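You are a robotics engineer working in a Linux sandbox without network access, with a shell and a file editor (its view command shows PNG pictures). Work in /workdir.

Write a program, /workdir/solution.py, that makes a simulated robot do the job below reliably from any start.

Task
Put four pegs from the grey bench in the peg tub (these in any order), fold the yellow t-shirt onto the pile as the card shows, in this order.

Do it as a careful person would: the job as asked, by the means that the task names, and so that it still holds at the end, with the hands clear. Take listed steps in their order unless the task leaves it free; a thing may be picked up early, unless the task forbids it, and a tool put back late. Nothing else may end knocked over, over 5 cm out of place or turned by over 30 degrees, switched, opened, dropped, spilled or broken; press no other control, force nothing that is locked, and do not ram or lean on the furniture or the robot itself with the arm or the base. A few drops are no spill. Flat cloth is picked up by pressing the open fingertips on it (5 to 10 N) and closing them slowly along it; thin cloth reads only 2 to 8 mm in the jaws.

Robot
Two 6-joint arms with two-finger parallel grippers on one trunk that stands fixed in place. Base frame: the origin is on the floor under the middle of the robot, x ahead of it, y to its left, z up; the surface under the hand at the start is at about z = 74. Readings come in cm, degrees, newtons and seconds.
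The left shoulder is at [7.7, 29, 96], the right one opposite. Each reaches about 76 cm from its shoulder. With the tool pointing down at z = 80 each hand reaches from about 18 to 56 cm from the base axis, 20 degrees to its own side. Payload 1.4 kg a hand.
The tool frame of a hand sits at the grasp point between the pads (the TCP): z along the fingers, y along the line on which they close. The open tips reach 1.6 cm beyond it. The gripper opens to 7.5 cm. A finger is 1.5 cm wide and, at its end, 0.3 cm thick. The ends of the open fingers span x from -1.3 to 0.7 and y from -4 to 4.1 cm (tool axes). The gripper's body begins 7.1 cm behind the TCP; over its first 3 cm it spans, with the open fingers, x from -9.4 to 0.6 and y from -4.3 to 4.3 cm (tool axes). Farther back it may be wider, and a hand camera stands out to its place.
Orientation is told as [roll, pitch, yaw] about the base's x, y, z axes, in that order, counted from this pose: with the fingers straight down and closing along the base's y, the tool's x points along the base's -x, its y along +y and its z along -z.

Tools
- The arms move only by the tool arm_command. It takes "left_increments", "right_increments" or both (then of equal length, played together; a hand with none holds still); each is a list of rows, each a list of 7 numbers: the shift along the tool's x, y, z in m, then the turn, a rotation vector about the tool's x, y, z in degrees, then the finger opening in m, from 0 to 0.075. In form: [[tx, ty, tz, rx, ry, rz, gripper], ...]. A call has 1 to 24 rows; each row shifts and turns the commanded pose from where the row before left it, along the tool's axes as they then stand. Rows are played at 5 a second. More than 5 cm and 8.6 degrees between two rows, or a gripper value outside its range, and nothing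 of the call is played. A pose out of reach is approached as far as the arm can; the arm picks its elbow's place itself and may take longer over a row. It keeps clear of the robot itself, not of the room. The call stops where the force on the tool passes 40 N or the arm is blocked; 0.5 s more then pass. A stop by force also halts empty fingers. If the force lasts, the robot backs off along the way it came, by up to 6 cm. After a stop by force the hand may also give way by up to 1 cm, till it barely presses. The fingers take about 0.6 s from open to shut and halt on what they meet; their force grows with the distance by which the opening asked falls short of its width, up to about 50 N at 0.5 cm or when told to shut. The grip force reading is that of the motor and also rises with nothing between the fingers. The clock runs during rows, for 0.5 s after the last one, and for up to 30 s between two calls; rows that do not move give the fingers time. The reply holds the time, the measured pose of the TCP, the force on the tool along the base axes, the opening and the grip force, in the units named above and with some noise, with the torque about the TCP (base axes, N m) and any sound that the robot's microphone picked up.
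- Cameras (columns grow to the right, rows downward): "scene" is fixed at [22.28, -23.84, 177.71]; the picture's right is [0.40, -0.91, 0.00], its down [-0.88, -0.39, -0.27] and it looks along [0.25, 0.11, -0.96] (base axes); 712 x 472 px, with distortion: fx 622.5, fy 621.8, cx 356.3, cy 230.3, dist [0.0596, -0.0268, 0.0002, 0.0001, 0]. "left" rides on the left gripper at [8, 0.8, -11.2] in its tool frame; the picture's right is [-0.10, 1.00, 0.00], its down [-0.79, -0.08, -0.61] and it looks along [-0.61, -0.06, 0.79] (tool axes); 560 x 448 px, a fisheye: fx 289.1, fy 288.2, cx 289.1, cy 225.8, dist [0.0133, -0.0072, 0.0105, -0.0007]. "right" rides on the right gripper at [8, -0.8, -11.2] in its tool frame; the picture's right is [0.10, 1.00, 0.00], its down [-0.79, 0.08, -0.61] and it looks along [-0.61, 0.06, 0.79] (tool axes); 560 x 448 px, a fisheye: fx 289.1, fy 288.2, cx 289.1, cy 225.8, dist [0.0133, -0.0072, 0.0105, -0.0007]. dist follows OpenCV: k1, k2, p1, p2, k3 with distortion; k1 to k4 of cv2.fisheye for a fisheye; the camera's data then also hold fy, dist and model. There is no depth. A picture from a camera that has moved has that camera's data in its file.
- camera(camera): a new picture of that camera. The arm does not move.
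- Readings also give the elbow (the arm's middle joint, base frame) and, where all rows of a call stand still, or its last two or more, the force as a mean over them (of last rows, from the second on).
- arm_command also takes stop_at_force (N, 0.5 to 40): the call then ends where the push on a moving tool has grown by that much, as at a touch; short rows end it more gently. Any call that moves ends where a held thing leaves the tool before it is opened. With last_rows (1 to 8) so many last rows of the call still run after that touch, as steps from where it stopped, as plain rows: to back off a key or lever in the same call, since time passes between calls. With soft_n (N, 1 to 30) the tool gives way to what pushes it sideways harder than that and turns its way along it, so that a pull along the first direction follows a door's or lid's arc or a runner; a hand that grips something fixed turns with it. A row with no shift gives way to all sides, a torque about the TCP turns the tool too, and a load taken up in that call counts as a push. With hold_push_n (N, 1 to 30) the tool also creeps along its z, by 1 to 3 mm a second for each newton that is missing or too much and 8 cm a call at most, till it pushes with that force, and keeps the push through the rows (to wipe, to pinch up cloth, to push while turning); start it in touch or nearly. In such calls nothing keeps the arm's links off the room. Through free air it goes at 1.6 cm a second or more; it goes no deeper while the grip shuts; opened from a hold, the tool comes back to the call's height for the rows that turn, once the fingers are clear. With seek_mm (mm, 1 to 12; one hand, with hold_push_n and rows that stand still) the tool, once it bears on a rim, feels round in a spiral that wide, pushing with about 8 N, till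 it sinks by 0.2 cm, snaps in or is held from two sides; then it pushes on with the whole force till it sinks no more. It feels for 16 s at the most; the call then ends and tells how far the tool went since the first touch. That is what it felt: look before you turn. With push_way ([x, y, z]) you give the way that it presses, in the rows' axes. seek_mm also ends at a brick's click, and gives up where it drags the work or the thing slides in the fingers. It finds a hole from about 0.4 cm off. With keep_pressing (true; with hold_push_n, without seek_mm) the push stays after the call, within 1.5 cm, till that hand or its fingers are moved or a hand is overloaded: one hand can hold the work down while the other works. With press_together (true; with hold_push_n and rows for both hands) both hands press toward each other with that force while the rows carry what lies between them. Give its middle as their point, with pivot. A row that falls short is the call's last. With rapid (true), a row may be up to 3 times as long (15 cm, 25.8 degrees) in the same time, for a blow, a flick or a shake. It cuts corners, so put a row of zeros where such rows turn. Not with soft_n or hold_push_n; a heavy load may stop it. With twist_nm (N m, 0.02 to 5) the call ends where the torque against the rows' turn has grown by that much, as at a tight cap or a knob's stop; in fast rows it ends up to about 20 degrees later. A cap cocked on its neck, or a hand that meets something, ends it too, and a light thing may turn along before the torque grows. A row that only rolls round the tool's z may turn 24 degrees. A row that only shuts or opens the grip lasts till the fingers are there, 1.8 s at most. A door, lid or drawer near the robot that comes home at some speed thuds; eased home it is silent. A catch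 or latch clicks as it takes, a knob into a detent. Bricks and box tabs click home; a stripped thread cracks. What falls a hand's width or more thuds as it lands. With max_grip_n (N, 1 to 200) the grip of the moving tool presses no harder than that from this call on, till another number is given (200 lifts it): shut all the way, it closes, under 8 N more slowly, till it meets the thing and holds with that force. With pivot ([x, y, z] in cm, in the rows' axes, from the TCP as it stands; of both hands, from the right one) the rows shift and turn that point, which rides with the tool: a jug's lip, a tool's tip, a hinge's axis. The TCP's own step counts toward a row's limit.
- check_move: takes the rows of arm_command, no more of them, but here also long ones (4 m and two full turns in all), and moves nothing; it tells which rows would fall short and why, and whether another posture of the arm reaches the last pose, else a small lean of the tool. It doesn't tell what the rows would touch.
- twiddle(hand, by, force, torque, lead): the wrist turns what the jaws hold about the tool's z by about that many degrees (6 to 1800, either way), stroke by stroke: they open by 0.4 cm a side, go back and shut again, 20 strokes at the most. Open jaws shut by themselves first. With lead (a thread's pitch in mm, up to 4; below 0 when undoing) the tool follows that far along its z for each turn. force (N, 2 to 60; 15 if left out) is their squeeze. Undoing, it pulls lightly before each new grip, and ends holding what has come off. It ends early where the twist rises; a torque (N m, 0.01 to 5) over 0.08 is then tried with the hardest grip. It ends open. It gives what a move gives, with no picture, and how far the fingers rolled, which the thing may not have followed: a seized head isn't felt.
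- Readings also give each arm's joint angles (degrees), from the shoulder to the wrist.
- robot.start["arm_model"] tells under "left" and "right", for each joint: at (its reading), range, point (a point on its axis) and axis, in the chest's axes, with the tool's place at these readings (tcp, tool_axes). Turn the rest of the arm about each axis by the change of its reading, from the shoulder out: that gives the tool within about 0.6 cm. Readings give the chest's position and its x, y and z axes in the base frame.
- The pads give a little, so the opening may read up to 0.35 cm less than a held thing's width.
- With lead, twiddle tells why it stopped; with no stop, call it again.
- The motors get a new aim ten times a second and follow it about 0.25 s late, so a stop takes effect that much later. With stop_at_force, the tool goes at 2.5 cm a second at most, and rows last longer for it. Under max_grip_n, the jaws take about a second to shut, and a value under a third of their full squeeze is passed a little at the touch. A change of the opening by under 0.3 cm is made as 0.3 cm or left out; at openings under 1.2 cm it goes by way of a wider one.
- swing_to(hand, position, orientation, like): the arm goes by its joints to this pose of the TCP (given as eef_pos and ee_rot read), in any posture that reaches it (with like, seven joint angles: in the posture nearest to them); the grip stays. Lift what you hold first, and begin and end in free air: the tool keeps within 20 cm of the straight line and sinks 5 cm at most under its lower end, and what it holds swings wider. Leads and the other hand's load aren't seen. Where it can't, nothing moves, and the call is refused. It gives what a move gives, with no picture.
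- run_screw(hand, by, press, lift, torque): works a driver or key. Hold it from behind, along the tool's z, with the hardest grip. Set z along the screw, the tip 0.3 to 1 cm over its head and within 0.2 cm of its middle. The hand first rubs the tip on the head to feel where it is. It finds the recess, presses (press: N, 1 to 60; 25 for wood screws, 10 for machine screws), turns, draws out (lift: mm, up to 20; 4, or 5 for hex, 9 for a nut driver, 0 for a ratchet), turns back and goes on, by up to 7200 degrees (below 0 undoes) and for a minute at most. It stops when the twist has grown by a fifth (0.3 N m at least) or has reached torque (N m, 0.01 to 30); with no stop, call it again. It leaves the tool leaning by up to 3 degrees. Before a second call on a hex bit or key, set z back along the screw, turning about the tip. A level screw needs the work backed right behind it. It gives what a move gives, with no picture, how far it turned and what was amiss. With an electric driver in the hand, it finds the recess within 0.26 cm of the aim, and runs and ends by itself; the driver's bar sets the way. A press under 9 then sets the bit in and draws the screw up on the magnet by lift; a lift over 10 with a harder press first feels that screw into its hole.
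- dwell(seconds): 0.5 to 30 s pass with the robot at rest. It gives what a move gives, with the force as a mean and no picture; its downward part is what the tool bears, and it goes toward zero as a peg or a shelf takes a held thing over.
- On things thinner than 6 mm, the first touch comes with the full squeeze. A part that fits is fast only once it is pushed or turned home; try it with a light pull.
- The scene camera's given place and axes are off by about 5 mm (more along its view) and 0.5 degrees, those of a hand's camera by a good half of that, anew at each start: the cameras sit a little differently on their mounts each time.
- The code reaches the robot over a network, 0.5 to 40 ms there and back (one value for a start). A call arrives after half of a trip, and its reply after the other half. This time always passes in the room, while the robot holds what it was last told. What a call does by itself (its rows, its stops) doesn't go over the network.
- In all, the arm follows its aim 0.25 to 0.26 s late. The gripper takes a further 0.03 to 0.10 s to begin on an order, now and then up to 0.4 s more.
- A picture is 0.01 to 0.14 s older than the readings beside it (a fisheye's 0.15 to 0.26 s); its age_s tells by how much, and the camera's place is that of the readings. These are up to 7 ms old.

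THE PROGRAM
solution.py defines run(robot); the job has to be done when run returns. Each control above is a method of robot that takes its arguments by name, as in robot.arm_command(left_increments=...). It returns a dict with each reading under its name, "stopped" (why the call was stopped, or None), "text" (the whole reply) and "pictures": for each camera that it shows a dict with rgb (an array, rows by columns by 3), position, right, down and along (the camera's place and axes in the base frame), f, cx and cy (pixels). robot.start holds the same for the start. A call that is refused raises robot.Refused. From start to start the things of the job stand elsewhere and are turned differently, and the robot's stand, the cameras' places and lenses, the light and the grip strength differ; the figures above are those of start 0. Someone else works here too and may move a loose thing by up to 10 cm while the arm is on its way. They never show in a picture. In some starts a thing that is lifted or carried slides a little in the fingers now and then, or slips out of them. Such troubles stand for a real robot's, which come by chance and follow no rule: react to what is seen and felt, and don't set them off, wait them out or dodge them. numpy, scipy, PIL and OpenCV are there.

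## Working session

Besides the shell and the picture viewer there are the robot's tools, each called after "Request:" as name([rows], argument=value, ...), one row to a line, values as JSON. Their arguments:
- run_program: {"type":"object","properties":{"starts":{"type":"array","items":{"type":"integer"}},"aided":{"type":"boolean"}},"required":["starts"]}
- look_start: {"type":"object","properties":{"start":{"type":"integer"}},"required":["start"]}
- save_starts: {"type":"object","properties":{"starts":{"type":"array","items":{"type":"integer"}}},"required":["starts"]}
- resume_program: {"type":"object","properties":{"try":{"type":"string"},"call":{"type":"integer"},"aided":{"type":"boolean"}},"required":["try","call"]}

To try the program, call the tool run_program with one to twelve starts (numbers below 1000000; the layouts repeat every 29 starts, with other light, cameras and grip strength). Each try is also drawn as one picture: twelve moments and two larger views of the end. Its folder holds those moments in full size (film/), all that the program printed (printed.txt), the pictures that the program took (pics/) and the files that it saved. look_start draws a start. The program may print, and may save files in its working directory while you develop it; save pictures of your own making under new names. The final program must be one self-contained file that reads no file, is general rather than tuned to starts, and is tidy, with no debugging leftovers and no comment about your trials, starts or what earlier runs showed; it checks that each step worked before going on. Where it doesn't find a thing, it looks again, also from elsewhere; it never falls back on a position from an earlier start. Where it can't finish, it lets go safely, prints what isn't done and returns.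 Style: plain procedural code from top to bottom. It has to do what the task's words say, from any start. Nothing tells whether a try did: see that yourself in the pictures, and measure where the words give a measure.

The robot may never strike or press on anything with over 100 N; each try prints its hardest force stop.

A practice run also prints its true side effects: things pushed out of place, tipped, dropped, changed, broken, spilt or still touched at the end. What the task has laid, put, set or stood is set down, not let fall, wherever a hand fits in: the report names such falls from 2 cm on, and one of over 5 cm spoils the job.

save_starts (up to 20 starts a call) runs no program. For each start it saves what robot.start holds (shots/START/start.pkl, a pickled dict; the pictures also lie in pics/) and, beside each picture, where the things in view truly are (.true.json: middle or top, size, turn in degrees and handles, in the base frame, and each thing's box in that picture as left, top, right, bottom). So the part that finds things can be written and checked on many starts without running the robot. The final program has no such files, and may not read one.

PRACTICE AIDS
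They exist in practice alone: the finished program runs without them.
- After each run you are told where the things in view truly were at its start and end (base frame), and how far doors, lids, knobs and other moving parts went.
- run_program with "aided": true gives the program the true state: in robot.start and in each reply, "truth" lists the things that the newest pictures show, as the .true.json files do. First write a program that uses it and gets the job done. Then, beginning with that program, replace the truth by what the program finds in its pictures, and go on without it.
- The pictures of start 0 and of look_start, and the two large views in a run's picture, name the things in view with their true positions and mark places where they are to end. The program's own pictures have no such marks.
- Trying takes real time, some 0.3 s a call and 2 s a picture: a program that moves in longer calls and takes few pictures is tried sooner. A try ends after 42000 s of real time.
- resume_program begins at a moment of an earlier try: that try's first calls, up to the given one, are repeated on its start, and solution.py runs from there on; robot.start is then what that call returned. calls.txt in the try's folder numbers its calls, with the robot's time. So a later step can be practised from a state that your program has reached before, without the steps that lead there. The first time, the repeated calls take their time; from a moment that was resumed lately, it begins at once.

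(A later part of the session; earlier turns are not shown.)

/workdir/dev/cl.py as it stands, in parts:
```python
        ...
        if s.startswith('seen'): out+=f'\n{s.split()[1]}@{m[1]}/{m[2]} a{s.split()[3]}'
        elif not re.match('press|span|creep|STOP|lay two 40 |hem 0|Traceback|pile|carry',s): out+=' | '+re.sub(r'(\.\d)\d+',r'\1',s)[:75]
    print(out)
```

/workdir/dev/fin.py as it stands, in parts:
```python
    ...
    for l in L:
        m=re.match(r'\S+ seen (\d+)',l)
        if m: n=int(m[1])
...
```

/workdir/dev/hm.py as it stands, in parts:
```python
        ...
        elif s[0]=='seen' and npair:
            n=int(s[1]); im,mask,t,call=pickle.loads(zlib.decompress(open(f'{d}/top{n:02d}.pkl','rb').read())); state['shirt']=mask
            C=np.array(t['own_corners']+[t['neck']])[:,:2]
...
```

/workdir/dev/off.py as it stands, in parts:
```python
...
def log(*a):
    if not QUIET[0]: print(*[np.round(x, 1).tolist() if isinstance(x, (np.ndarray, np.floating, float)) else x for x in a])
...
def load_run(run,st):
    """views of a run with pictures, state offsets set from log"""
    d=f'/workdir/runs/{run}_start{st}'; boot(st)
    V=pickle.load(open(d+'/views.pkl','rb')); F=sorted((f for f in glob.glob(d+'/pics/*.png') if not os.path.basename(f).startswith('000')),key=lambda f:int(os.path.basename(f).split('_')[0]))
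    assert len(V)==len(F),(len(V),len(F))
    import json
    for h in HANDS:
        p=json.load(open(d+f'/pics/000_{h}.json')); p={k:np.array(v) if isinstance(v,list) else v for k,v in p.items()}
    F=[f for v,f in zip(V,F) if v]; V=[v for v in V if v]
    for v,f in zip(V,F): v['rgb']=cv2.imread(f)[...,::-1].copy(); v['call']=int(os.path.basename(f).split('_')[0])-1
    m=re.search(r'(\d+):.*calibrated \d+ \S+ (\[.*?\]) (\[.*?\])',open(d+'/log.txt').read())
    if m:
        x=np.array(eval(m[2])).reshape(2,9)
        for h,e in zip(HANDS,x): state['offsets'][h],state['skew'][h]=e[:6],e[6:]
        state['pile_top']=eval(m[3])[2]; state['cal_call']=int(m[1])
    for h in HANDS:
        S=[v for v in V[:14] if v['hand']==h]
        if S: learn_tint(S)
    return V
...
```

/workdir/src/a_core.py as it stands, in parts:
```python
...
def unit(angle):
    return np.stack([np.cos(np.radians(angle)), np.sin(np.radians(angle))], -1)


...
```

View /workdir/tmp/s1.png

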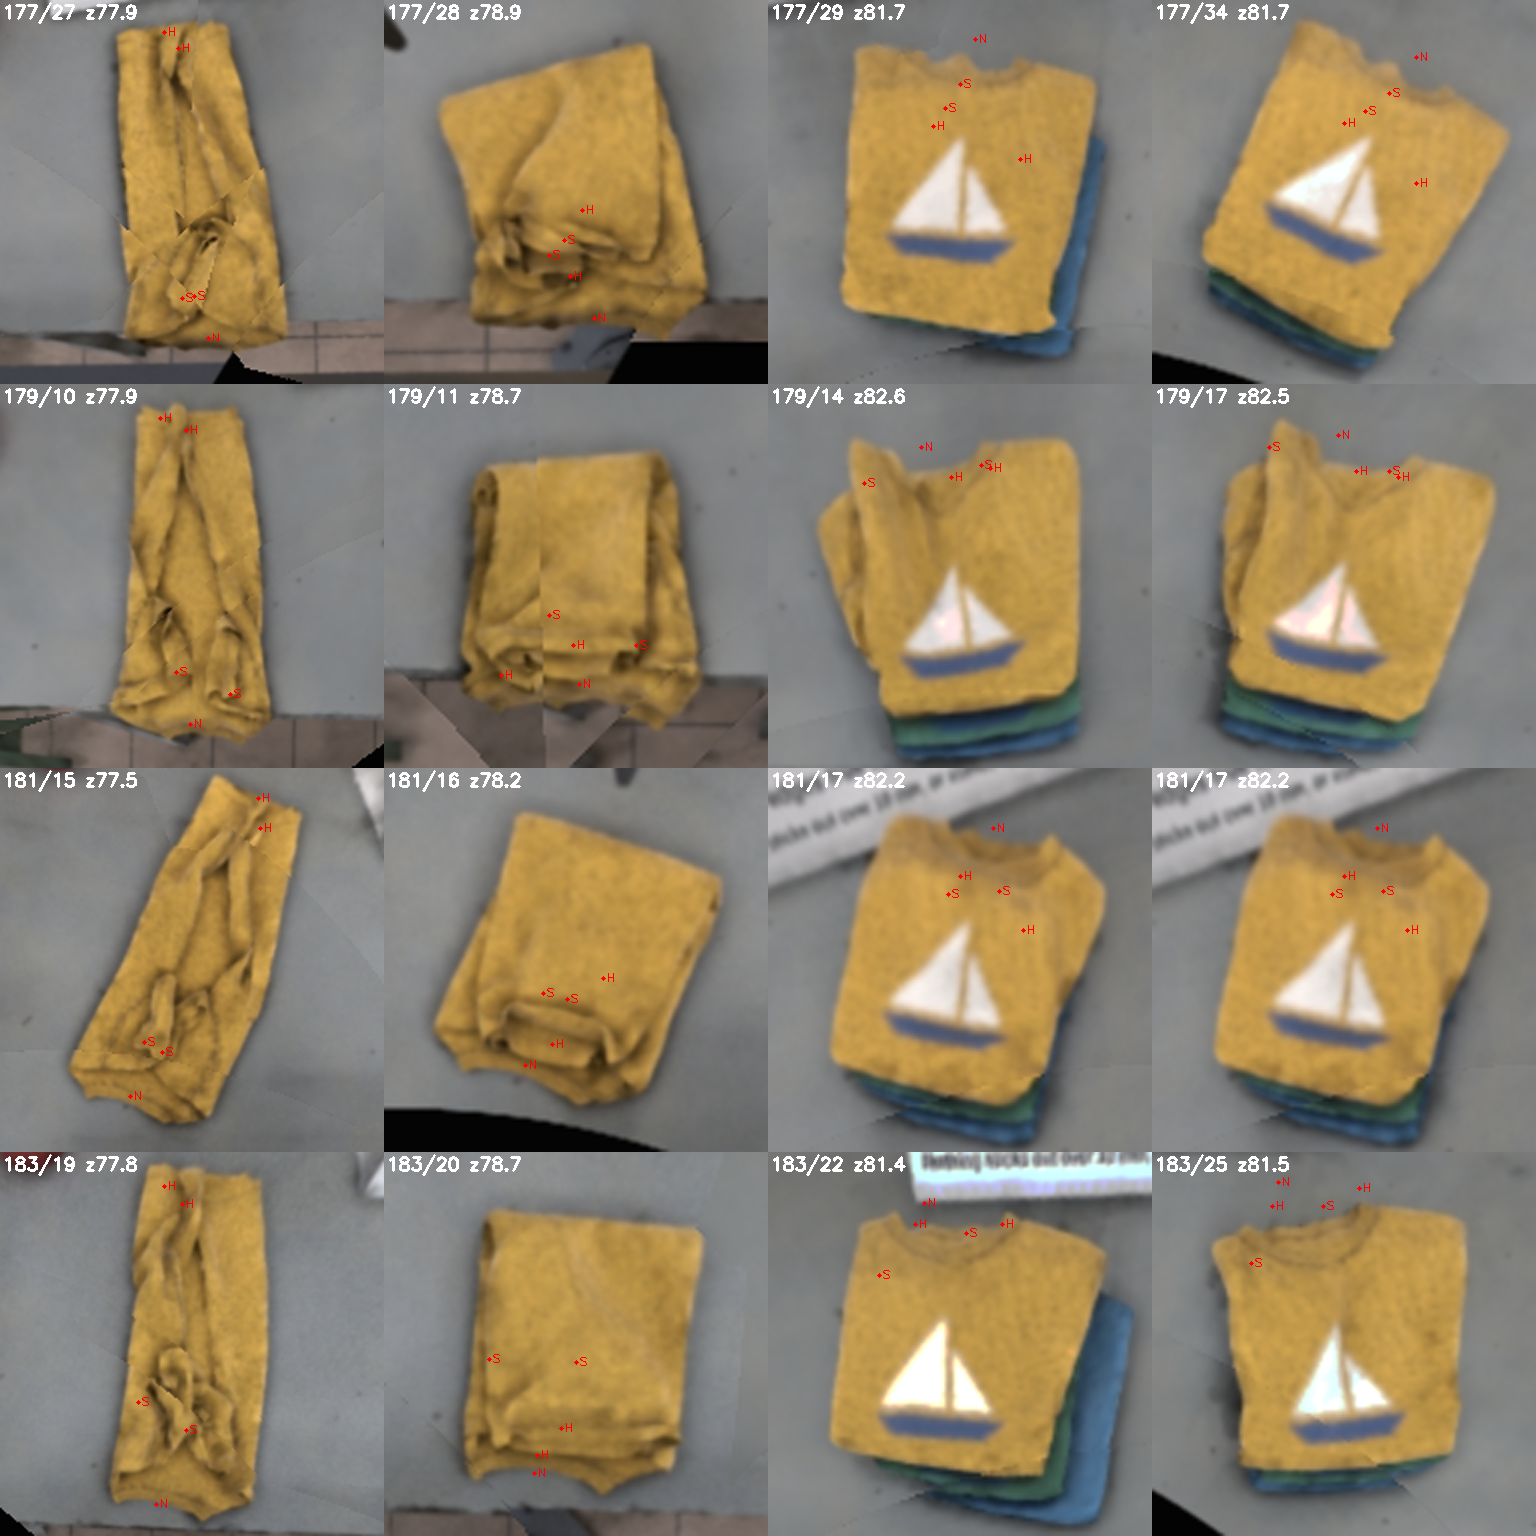

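View /workdir/tmp/s.png

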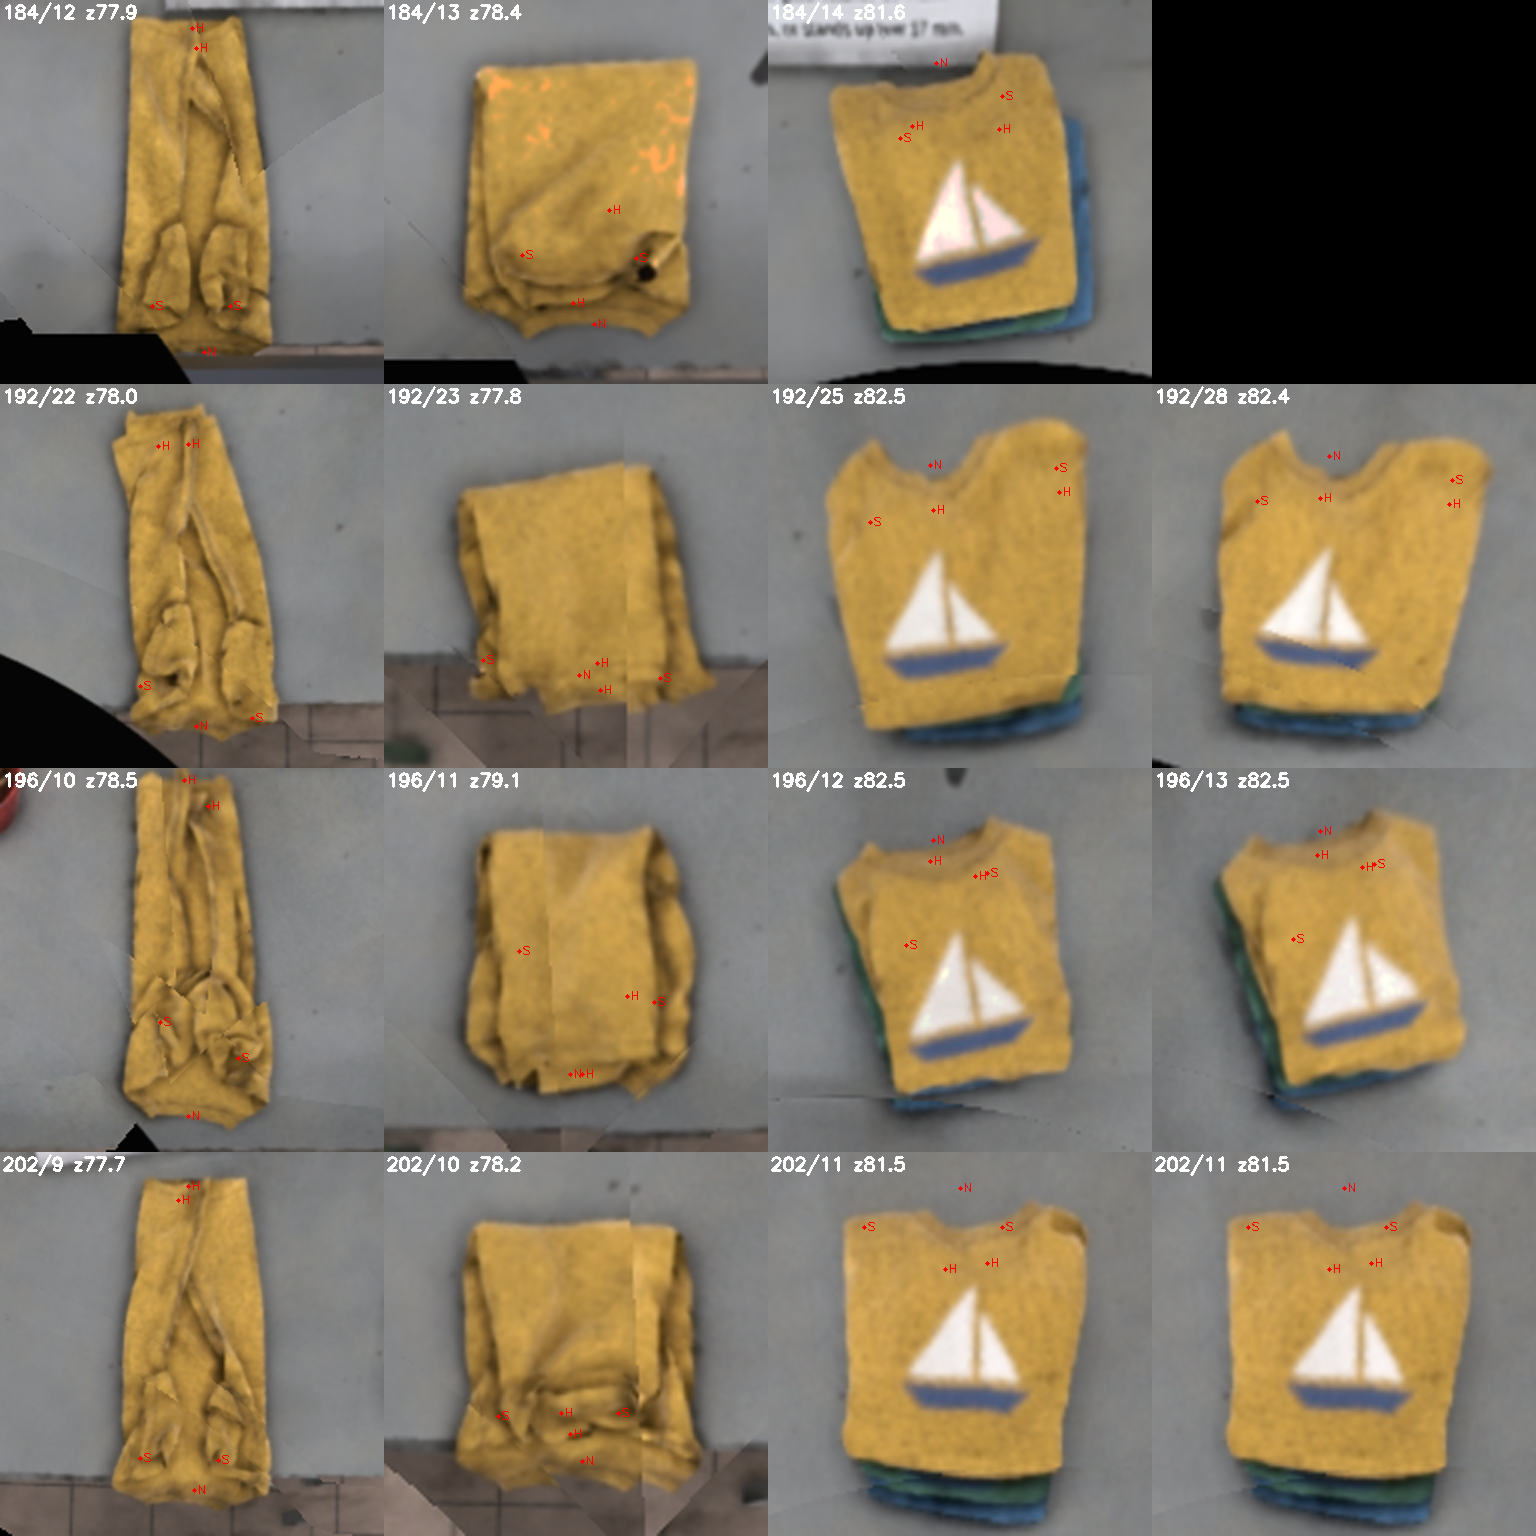

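```bash
cd /workdir && cat > dev/stk.py <<'E'
"""stk.py run starts: the stack in the green shirt's frame, from the truth"""
from off import *
np.set_printoptions(precision=1,suppress=True,linewidth=220)
run=sys.argv[1]
for st in sys.argv[2:]:
    d=f'runs/{run}_start{st}'; L=open(d+'/log.txt').read().split('\n'); n=0; print('==',st); first=True
    for l in L:
        m=re.match(r'\S+ seen (\d+)',l)
        if m: n=int(m[1])
        if re.match(r'\S+ (laid|pushed|dragged|dock|off|pile now|STOP)',l) and (n and 'STOP' not in l or not first): print('   ',re.sub(r'(\.\d)\d+',r'\1',l)[:170])
        m=re.match(r'\S+ (stack|slid) (.*)',l)
        if m and "'gree'" in l and "'blue'" in l:
            first=False
            T=eval('['+m[2].replace(') (','),(')+']'); g=T[0]; b=T[1]; a=g[2]+90; F=np.stack([unit(a),unit(a+90)],1); loc=lambda p:(np.array(p)[...,:2]-g[1][:2])@F
            s=f'  {m[1]} g{g[1][:2]} {a:.0f} blue{loc(b[1])} {b[2]-g[2]:.0f}'
            if m[1]=='stack':
                im,mask,t,call=pickle.loads(zlib.decompress(open(f'{d}/top{n:02d}.pkl','rb').read()))
                s+=f" c{loc(t['centre'])} N{loc(t['neck'])}z{t['neck'][2]} top{t['top_z']} "+' '.join(str(p) for p in loc(t['corners']))
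            print(s)
E
python3 dev/stk.py 036 177 179 181 183 184 192 196 202
```

```text
== 177
    1076:1754/6748 dock [44.8,-26.0] -5.0 26.3
    1080:1763/6757 dragged right [46.4,-50.3] [-1.1,16.0] [0.9,-1.5,0.8]
  slid g[46.0, -36.2] -5 blue[ 0.3 -3.7] -6
    1088:1772/6768 dragged right [46.0,-35.5] [-1.5,11.3] [-0.1,-1.2,0.6]
  slid g[44.4, -26.5] -6 blue[ 0.3 -3.7] -6
    1107:1802/6954 laid [0.9,-0.5,1.0] [0.4,-0.2,0.2] 0.6 0.5
  stack g[44.3, -26.3] -5 blue[ 0.3 -3.8] -6 c[ 0.1 -0.1] N[12.6  0.5]z77.8 top81.7 [11.8  9.9] [-10.2   8.4] [-10.3  -8.5] [ 11.2 -10.7]
    1120:1820/7009 off [-0.0,0.2,-1.9,0.6,1.6] True
    1123:1828/7047 pushed right [35.6,68.1,57.0,69.6,106.6,-47.5] 261.7 [0.4,-14.0,-3.5,0.0,0.0] [0.0,0.2,-0.2]
  stack g[42.9, -40.0] -12 blue[ 0.6 -1.2] 0 c[ 0.1 -0.1] N[12.6  0.5]z77.7 top81.7 [11.7  9.9] [-10.2   8.5] [-10.3  -8.5] [ 11.2 -10.6]
    1131:1837/7057 pile now [41.9,-39.2,-11.3,21.4,18.0]
    1134:1845/7093 pushed right [22.9,48.7,96.4,47.6,108.0,-53.7] 257.1 [3.1,-10.8,-1.6,0.0,0.0] [-0.0,0.1,-0.1]
  stack g[41.9, -49.7] -16 blue[ 0.5 -0.9] 0 c[ 0.2 -0.2] N[12.6  0.4]z77.7 top81.7 [11.9  9.8] [-10.1   8.4] [-10.3  -8.6] [ 11.2 -10.7]
    1142:1854/7103 pile now [41.8,-48.9,-16.5,21.4,18.0]
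    1145:1861/7122 pushed right [-58.9,66.1,61.0,68.1,73.9,45.4] 73.5 [1.5,1.5,-0.0,0.0,0.0] [-0.1,-0.5,-0.2]
  stack g[42.8, -47.4] -20 blue[ 0.4 -0.7] 0 c[ 0.2 -0.2] N[12.5  0.5]z77.7 top81.7 [11.6  9.9] [-10.3   8.3] [-10.2  -8.7] [ 11.2 -10.6]
    1153:1870/7132 pile now [42.8,-47.0,-19.1,21.4,18.0]
    1156:1877/7153 pushed right [10.2,51.1,91.4,48.7,109.1,-58.8] 246.2 [0.6,-3.6,-4.7,0.0,0.0] [0.3,-0.1,0.2]
  stack g[42.3, -50.8] -26 blue[ 0.  -0.1] 0 c[ 0.2 -0.1] N[12.6  0.4]z77.7 top81.7 [11.9  9.7] [-10.    8.5] [-10.3  -8.5] [ 11.2 -10.8]
    1164:1886/7163 pile now [42.5,-50.2,-26.1,21.4,18.0]
    1167:1893/7181 pushed right [-61.4,60.1,73.2,59.8,72.2,52.7] 67.7 [2.4,1.7,3.9,0.0,0.0] [0.1,-0.4,0.0]
  stack g[43.6, -48.3] -26 blue[ 0.1 -0. ] 1 c[ 0.2 -0.1] N[12.7  0.5]z77.7 top81.7 [11.8  9.9] [-10.1   8.4] [-10.2  -8.7] [ 11.3 -10.6]
    1175:1902/7191 pile now [43.7,-47.8,-24.6,21.4,18.0]
    1178:1909/7211 pushed right [7.8,56.9,79.6,55.7,108.4,-55.6] 242.2 [0.1,-2.4,-3.2,0.0,0.0] [0.2,-0.1,0.2]
== 179
    509:799/2590 dock [44.2,-29.8] 5.0 31.2
    513:808/2599 dragged right [47.8,-59.8] [-1.9,15.9] [1.6,-2.0,1.0]
  slid g[48.7, -44.5] 5 blue[ 0.1 -0.6] -3
    521:818/2612 dragged right [47.6,-45.3] [-3.3,15.6] [0.6,-1.9,0.9]
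  slid g[45.3, -30.6] 7 blue[ 0.1 -0.5] -2
    540:848/2870 laid [0.6,-0.2,1.1] [-0.0,-0.4,-0.0] 0.8 0.4
  stack g[44.2, -30.7] 10 blue[ 0.2 -0.2] -3 c[0.9 0.9] N[12.2 -0.6]z76.0 top82.4 [ 11.2 -11. ] [11.1  9.4] [-8.6  8.1] [-9.5 -6.5]
    551:864/2927 off [-0.6,-0.4,7.0,-1.1,2.9] True
    567:890/3187 laid [0.1,-0.1,0.4] [0.3,-0.3,0.1] 0.5 0.4
  stack g[44.2, -30.7] 10 blue[ 0.2 -0.2] -3 c[2.5 1.1] N[12.7 -1.2]z76.4 top82.5 [15.5  3.3] [-5.7 10.2] [-9.2 -4.8] [ 10.1 -11.3]
    578:906/3229 off [1.1,1.2,-10.4,0.1,2.1] False
    593:932/3472 laid [0.2,-0.2,0.7] [0.2,-0.1,-0.0] 0.4 0.4
  stack g[44.2, -30.7] 10 blue[ 0.1 -0.3] -3 c[1.3 0.8] N[11.6  1.1]z77.9 top82.6 [ 10.1 -10.5] [12.1  7.5] [-8.5  8.5] [-8.9 -7.5]
    604:948/3542 off [0.1,0.5,1.4,0.1,3.6] False
    607:956/3587 pushed right [31.7,55.3,82.7,51.7,109.8,-63.0] 272.6 [-0.3,-14.0,-3.7,0.0,0.0] [-0.1,0.0,-0.3]
  stack g[44.4, -44.4] 0 blue[ 0.1 -0.4] 1 c[1.2 0.8] N[11.6  1. ]z77.8 top82.6 [12.4  7.8] [-8.4  8.5] [-8.9 -7.4] [ 10.2 -10.6]
    615:966/3607 pile now [42.2,-45.6,-1.4,21.2,17.8]
    618:975/3644 pushed right [13.1,43.2,107.3,35.3,111.3,-74.4] 265.3 [1.4,-13.9,-3.3,0.0,0.0] [0.0,0.1,-0.0]
  stack g[44.5, -58.6] -8 blue[-0.1 -0.9] 1 c[1.2 0.8] N[11.7  1. ]z77.8 top82.5 [12.4  7.9] [-8.5  8.5] [-9.  -7.4] [ 10.2 -10.6]
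    626:985/3670 pile now [42.2,-59.9,-8.5,21.2,17.8]
    629:991/3688 pushed right [-67.5,29.1,136.2,-13.4,51.9,-49.1] -4.7 [5.0,0.1,3.8,0.0,0.0] [-0.0,-0.3,0.0]
  stack g[50.3, -59.3] -9 blue[-0. -1.] 1 c[1.2 0.8] N[11.7  1.1]z77.8 top82.5 [12.4  8. ] [-8.4  8.5] [-9.  -7.4] [ 10.2 -10.5]
    640:1001/3698 pile now [49.9,-61.0,-12.7,21.2,17.8]
== 181
    603:865/4226 dock [46.0,-23.8] -10.0 39.6
    607:877/4236 dragged right [33.8,-40.7] [9.3,13.0] [-0.7,-0.2,0.1]
  slid g[42.6, -28.3] -13 blue[-0.1 -1.2] -2
    618:888/4249 dragged right [42.2,-28.3] [4.9,5.9] [-0.9,-0.7,0.5]
  slid g[46.1, -23.6] -13 blue[-0.2 -1.2] -3
    638:920/4444 laid [0.3,0.1,0.2] [0.2,-0.2,0.2] 0.6 0.5
  stack g[46.1, -23.6] -13 blue[-0.2 -1.2] -3 c[-0.5 -0.2] N[11.2 -0.2]z78.3 top82.2 [11.5  8. ] [-10.2   8.4] [-10.4  -7.9] [  9.6 -10.3]
    649:936/4499 off [0.3,-0.6,-3.0,0.5,1.4] True
== 183
    788:1278/5315 dock [46.0,-24.2] -5.0 36.7
    793:1291/5328 dragged right [41.8,-59.7] [1.9,15.9] [0.2,-1.8,1.0]
  slid g[46.3, -43.9] -3 blue[-0.1 -1.2] -3
    802:1302/5341 dragged right [44.1,-45.4] [1.4,15.9] [-0.6,-1.5,0.8]
  slid g[46.1, -29.8] -4 blue[-0.1 -1.3] -3
    814:1315/5356 dragged right [44.5,-31.2] [1.9,8.7] [-0.9,-1.6,0.8]
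  slid g[46.7, -22.7] -4 blue[-0.1 -4.8] -3
    837:1349/5548 laid [0.6,-0.3,0.3] [0.2,-0.3,0.1] 0.6 0.4
  stack g[46.7, -22.7] -4 blue[-0.1 -4.8] -3 c[-0.   0.6] N[11.   3.4]z78.3 top82.0 [10.4 -9.4] [ 9.6 10.4] [-10.4   8.8] [-9.1 -8.3]
    848:1366/5595 off [-0.1,-0.2,6.3,0.3,2.4] True
    862:1390/5797 laid [0.3,-0.3,0.1] [0.0,-0.0,0.0] 0.5 0.5
  stack g[46.7, -22.7] -4 blue[-0.1 -4.8] -3 c[0.1 1.6] N[10.6  3.6]z78.3 top81.4 [10.4 11.2] [-9.5 11. ] [-10.3  -6.7] [ 9.2 -9.8]
    873:1407/5864 off [0.2,1.0,-2.2,0.2,2.6] True
    877:1418/5895 pushed left [-36.3,66.6,59.4,26.7,128.6,50.4] 263.8 [-1.2,-6.9,0.1,0.0,0.0] [0.5,0.1,0.5]
  stack g[45.9, -29.6] -4 blue[ 0.1 -0.4] -2 c[0.1 1.1] N[10.7  3.1]z78.3 top81.6 [10.3 10.6] [-9.3 10.5] [-10.3  -6.9] [  9.1 -10.3]
    886:1432/5915 pile now [44.6,-31.3,-9.1,20.7,17.6]
    889:1440/5948 pushed right [27.6,66.8,59.5,67.2,107.5,-51.2] 264.5 [-2.3,-13.8,3.6,0.0,0.0] [-0.0,0.1,-0.2]
  stack g[44.4, -44.5] -5 blue[ 0.2 -0.4] -1 c[0.1 1.1] N[10.6  3.3]z78.3 top81.5 [10.1 10.9] [-9.4 10.4] [-10.1  -7.1] [  9.3 -10.1]
    897:1450/5960 pile now [40.5,-46.4,-6.1,20.7,17.6]
    900:1458/5985 pushed right [11.2,44.5,104.6,37.7,111.0,-71.4] 275.5 [-0.7,-13.0,11.6,0.0,0.0] [0.3,-0.1,-0.0]
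  stack g[45.0, -58.4] 8 blue[0.6 0.4] -2 c[0.2 1.1] N[10.7  3.1]z78.3 top81.5 [  9.2 -10.3] [10.3 10.7] [-9.3 10.5] [-10.3  -7. ]
    908:1469/5996 pile now [41.0,-60.8,8.1,20.7,17.6]
== 184
    545:840/3312 dock [42.8,-32.0] 5.0 38.6
    550:852/3323 dragged right [52.1,-55.9] [-5.8,14.9] [1.8,-1.4,0.8]
  slid g[48.1, -42.7] 5 blue[ 0.1 -0.6] -3
    556:858/3330 STOP stopped in row 4 (right hand): the force on the tool passed its limit at 40 N (the readings are from after the stop); the commanded pose is now the meas
    560:863/3337 dragged right [48.2,-42.3] [-6.3,11.9] [1.6,-1.2,0.6]
  slid g[43.1, -32.0] 6 blue[ 1.  -3.3] -2
    579:892/3617 laid [0.2,-0.1,0.2] [0.2,-0.1,0.3] 0.4 0.5
  stack g[43.1, -32.0] 6 blue[ 1.  -3.3] -2 c[ 0.7 -0.2] N[12.1  1. ]z76.8 top81.6 [13.1 -8.3] [10.9 10.1] [-10.    6.9] [-9.4 -8.5]
    590:913/3726 off [0.6,-0.4,6.2,0.8,0.7] True
    603:936/3942 laid [0.0,0.1,-0.0] [0.1,-0.1,0.1] 0.5 0.5
== 192
    836:1254/5023 dock [47.0,-28.8] 10.0 26.7
    841:1265/5034 dragged right [51.8,-54.8] [-2.9,15.7] [1.4,-1.3,0.8]
  slid g[50.8, -40.5] 12 blue[ 0.1 -0.3] -2
    849:1274/5046 dragged right [50.5,-40.7] [-4.0,13.6] [0.8,-1.7,0.9]
  slid g[46.9, -28.6] 9 blue[ 0.2 -0.3] -3
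    869:1304/5238 laid [0.5,-0.3,0.6] [0.5,-0.2,0.1] 0.4 0.4
  stack g[46.9, -28.5] 9 blue[ 0.1 -0.4] -3 c[ 0.7 -0. ] N[11.5  2.2]z78.3 top82.0 [11.6 -9.7] [11.1  9.7] [-10.4   8.3] [-9.1 -7.8]
    880:1320/5271 off [1.3,-0.0,2.6,2.3,2.4] True
    896:1345/5468 laid [0.2,-0.5,0.6] [0.2,0.2,-0.0] 0.5 0.5
  stack g[46.9, -28.5] 9 blue[ 0.1 -0.4] -3 c[-0.9  0.6] N[9.1 1.3]z78.3 top82.5 [  8.  -10.8] [ 9.1 10.5] [-11.1  10.3] [-11.7  -6. ]
    907:1361/5498 off [-0.1,-0.4,1.8,1.8,4.3] False
    910:1370/5521 pushed right [33.4,59.6,74.0,55.8,110.0,-64.4] 281.2 [0.4,-14.0,1.7,0.0,0.0] [0.2,0.2,-0.2]
  stack g[48.2, -42.2] 10 blue[0.3 0. ] -2 c[-0.9  0.6] N[9.1 1.2]z78.3 top82.5 [  7.8 -10.8] [ 9.1 10.5] [-11.1  10.4] [-11.8  -5.9]
    918:1380/5537 pile now [47.3,-41.9,1.5,21.2,17.8]
    921:1388/5560 pushed right [16.3,53.0,87.3,45.6,111.2,-74.1] 277.1 [-0.0,-13.1,5.6,0.0,0.0] [0.1,0.1,-0.2]
  stack g[48.7, -54.7] 6 blue[ 0.4 -0.1] -2 c[-0.9  0.6] N[9.1 1.4]z78.3 top82.5 [  7.9 -10.7] [ 8.9 10.6] [-11.2  10.3] [-11.8  -6. ]
    929:1398/5575 pile now [47.6,-54.1,-1.8,21.2,17.8]
    932:1403/5590 pushed right [-52.0,26.3,144.2,-23.9,56.5,-39.8] -6.5 [3.5,-0.6,-4.6,0.0,0.0] [0.4,-0.1,0.2]
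  stack g[53.0, -55.8] -1 blue[ 0.  -0.6] -2 c[-0.8  0.6] N[9.2 1.3]z78.3 top82.4 [ 8.9 10.6] [-10.7  10.2] [-11.7  -6. ] [  8.1 -10.8]
    943:1413/5606 pile now [52.4,-56.2,-1.8,21.2,17.8]
== 196
    482:786/2749 dock [45.5,-31.8] 15.0 35.6
    486:795/2759 dragged right [41.8,-66.4] [1.7,15.9] [-0.9,-1.8,1.0]
  slid g[42.6, -52.1] 14 blue[ 0.1 -0.2] -2
    494:805/2771 dragged right [43.1,-52.0] [1.9,15.9] [-0.8,-1.4,0.8]
  slid g[43.7, -37.8] 14 blue[ 0.1 -0.4] -3
    514:835/3002 laid [-0.0,-0.1,0.6] [-0.1,0.0,0.1] 0.6 0.3
  stack g[43.7, -37.9] 14 blue[ 0.1 -0.3] -3 c[-1.9 -0.1] N[ 9.1 -0.4]z78.3 top82.5 [  7.4 -10. ] [8.7 7.6] [-10.9   7.9] [-12.6  -5.7]
    525:852/3054 off [-1.5,-0.8,-3.7,-0.9,0.1] True
    528:861/3095 pushed right [24.5,46.9,99.6,37.1,111.7,-80.3] 286.4 [-2.8,-13.7,0.9,0.0,0.0] [-0.5,0.1,-0.3]
  stack g[45.8, -49.7] 15 blue[ 0.3 -0.2] -2 c[-1.9 -0.1] N[ 9.1 -0.4]z78.3 top82.5 [ 7.4 -9.9] [8.7 7.6] [-10.8   7.9] [-12.5  -5.8]
    536:871/3104 pile now [46.0,-49.1,21.2,21.2,17.4]
    539:878/3136 STOP stopped in row 11 (right hand): the force on the tool passed its limit at 40 N (the readings are from after the stop); the commanded pose is now the mea
== 202
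    445:650/2625 laid [0.6,-0.2,0.8] [0.3,-0.2,0.5] 0.6 0.5
  stack g[48.8, -29.2] -4 blue[-0.1 -1.3] -3 c[1.  0.2] N[12.4  0.2]z76.6 top81.5 [12.  -9.3] [11.1 11.5] [-10.1   8.2] [-9.4 -8.8]
    455:671/2763 off [1.1,-0.1,4.0,1.3,1.9] True
```

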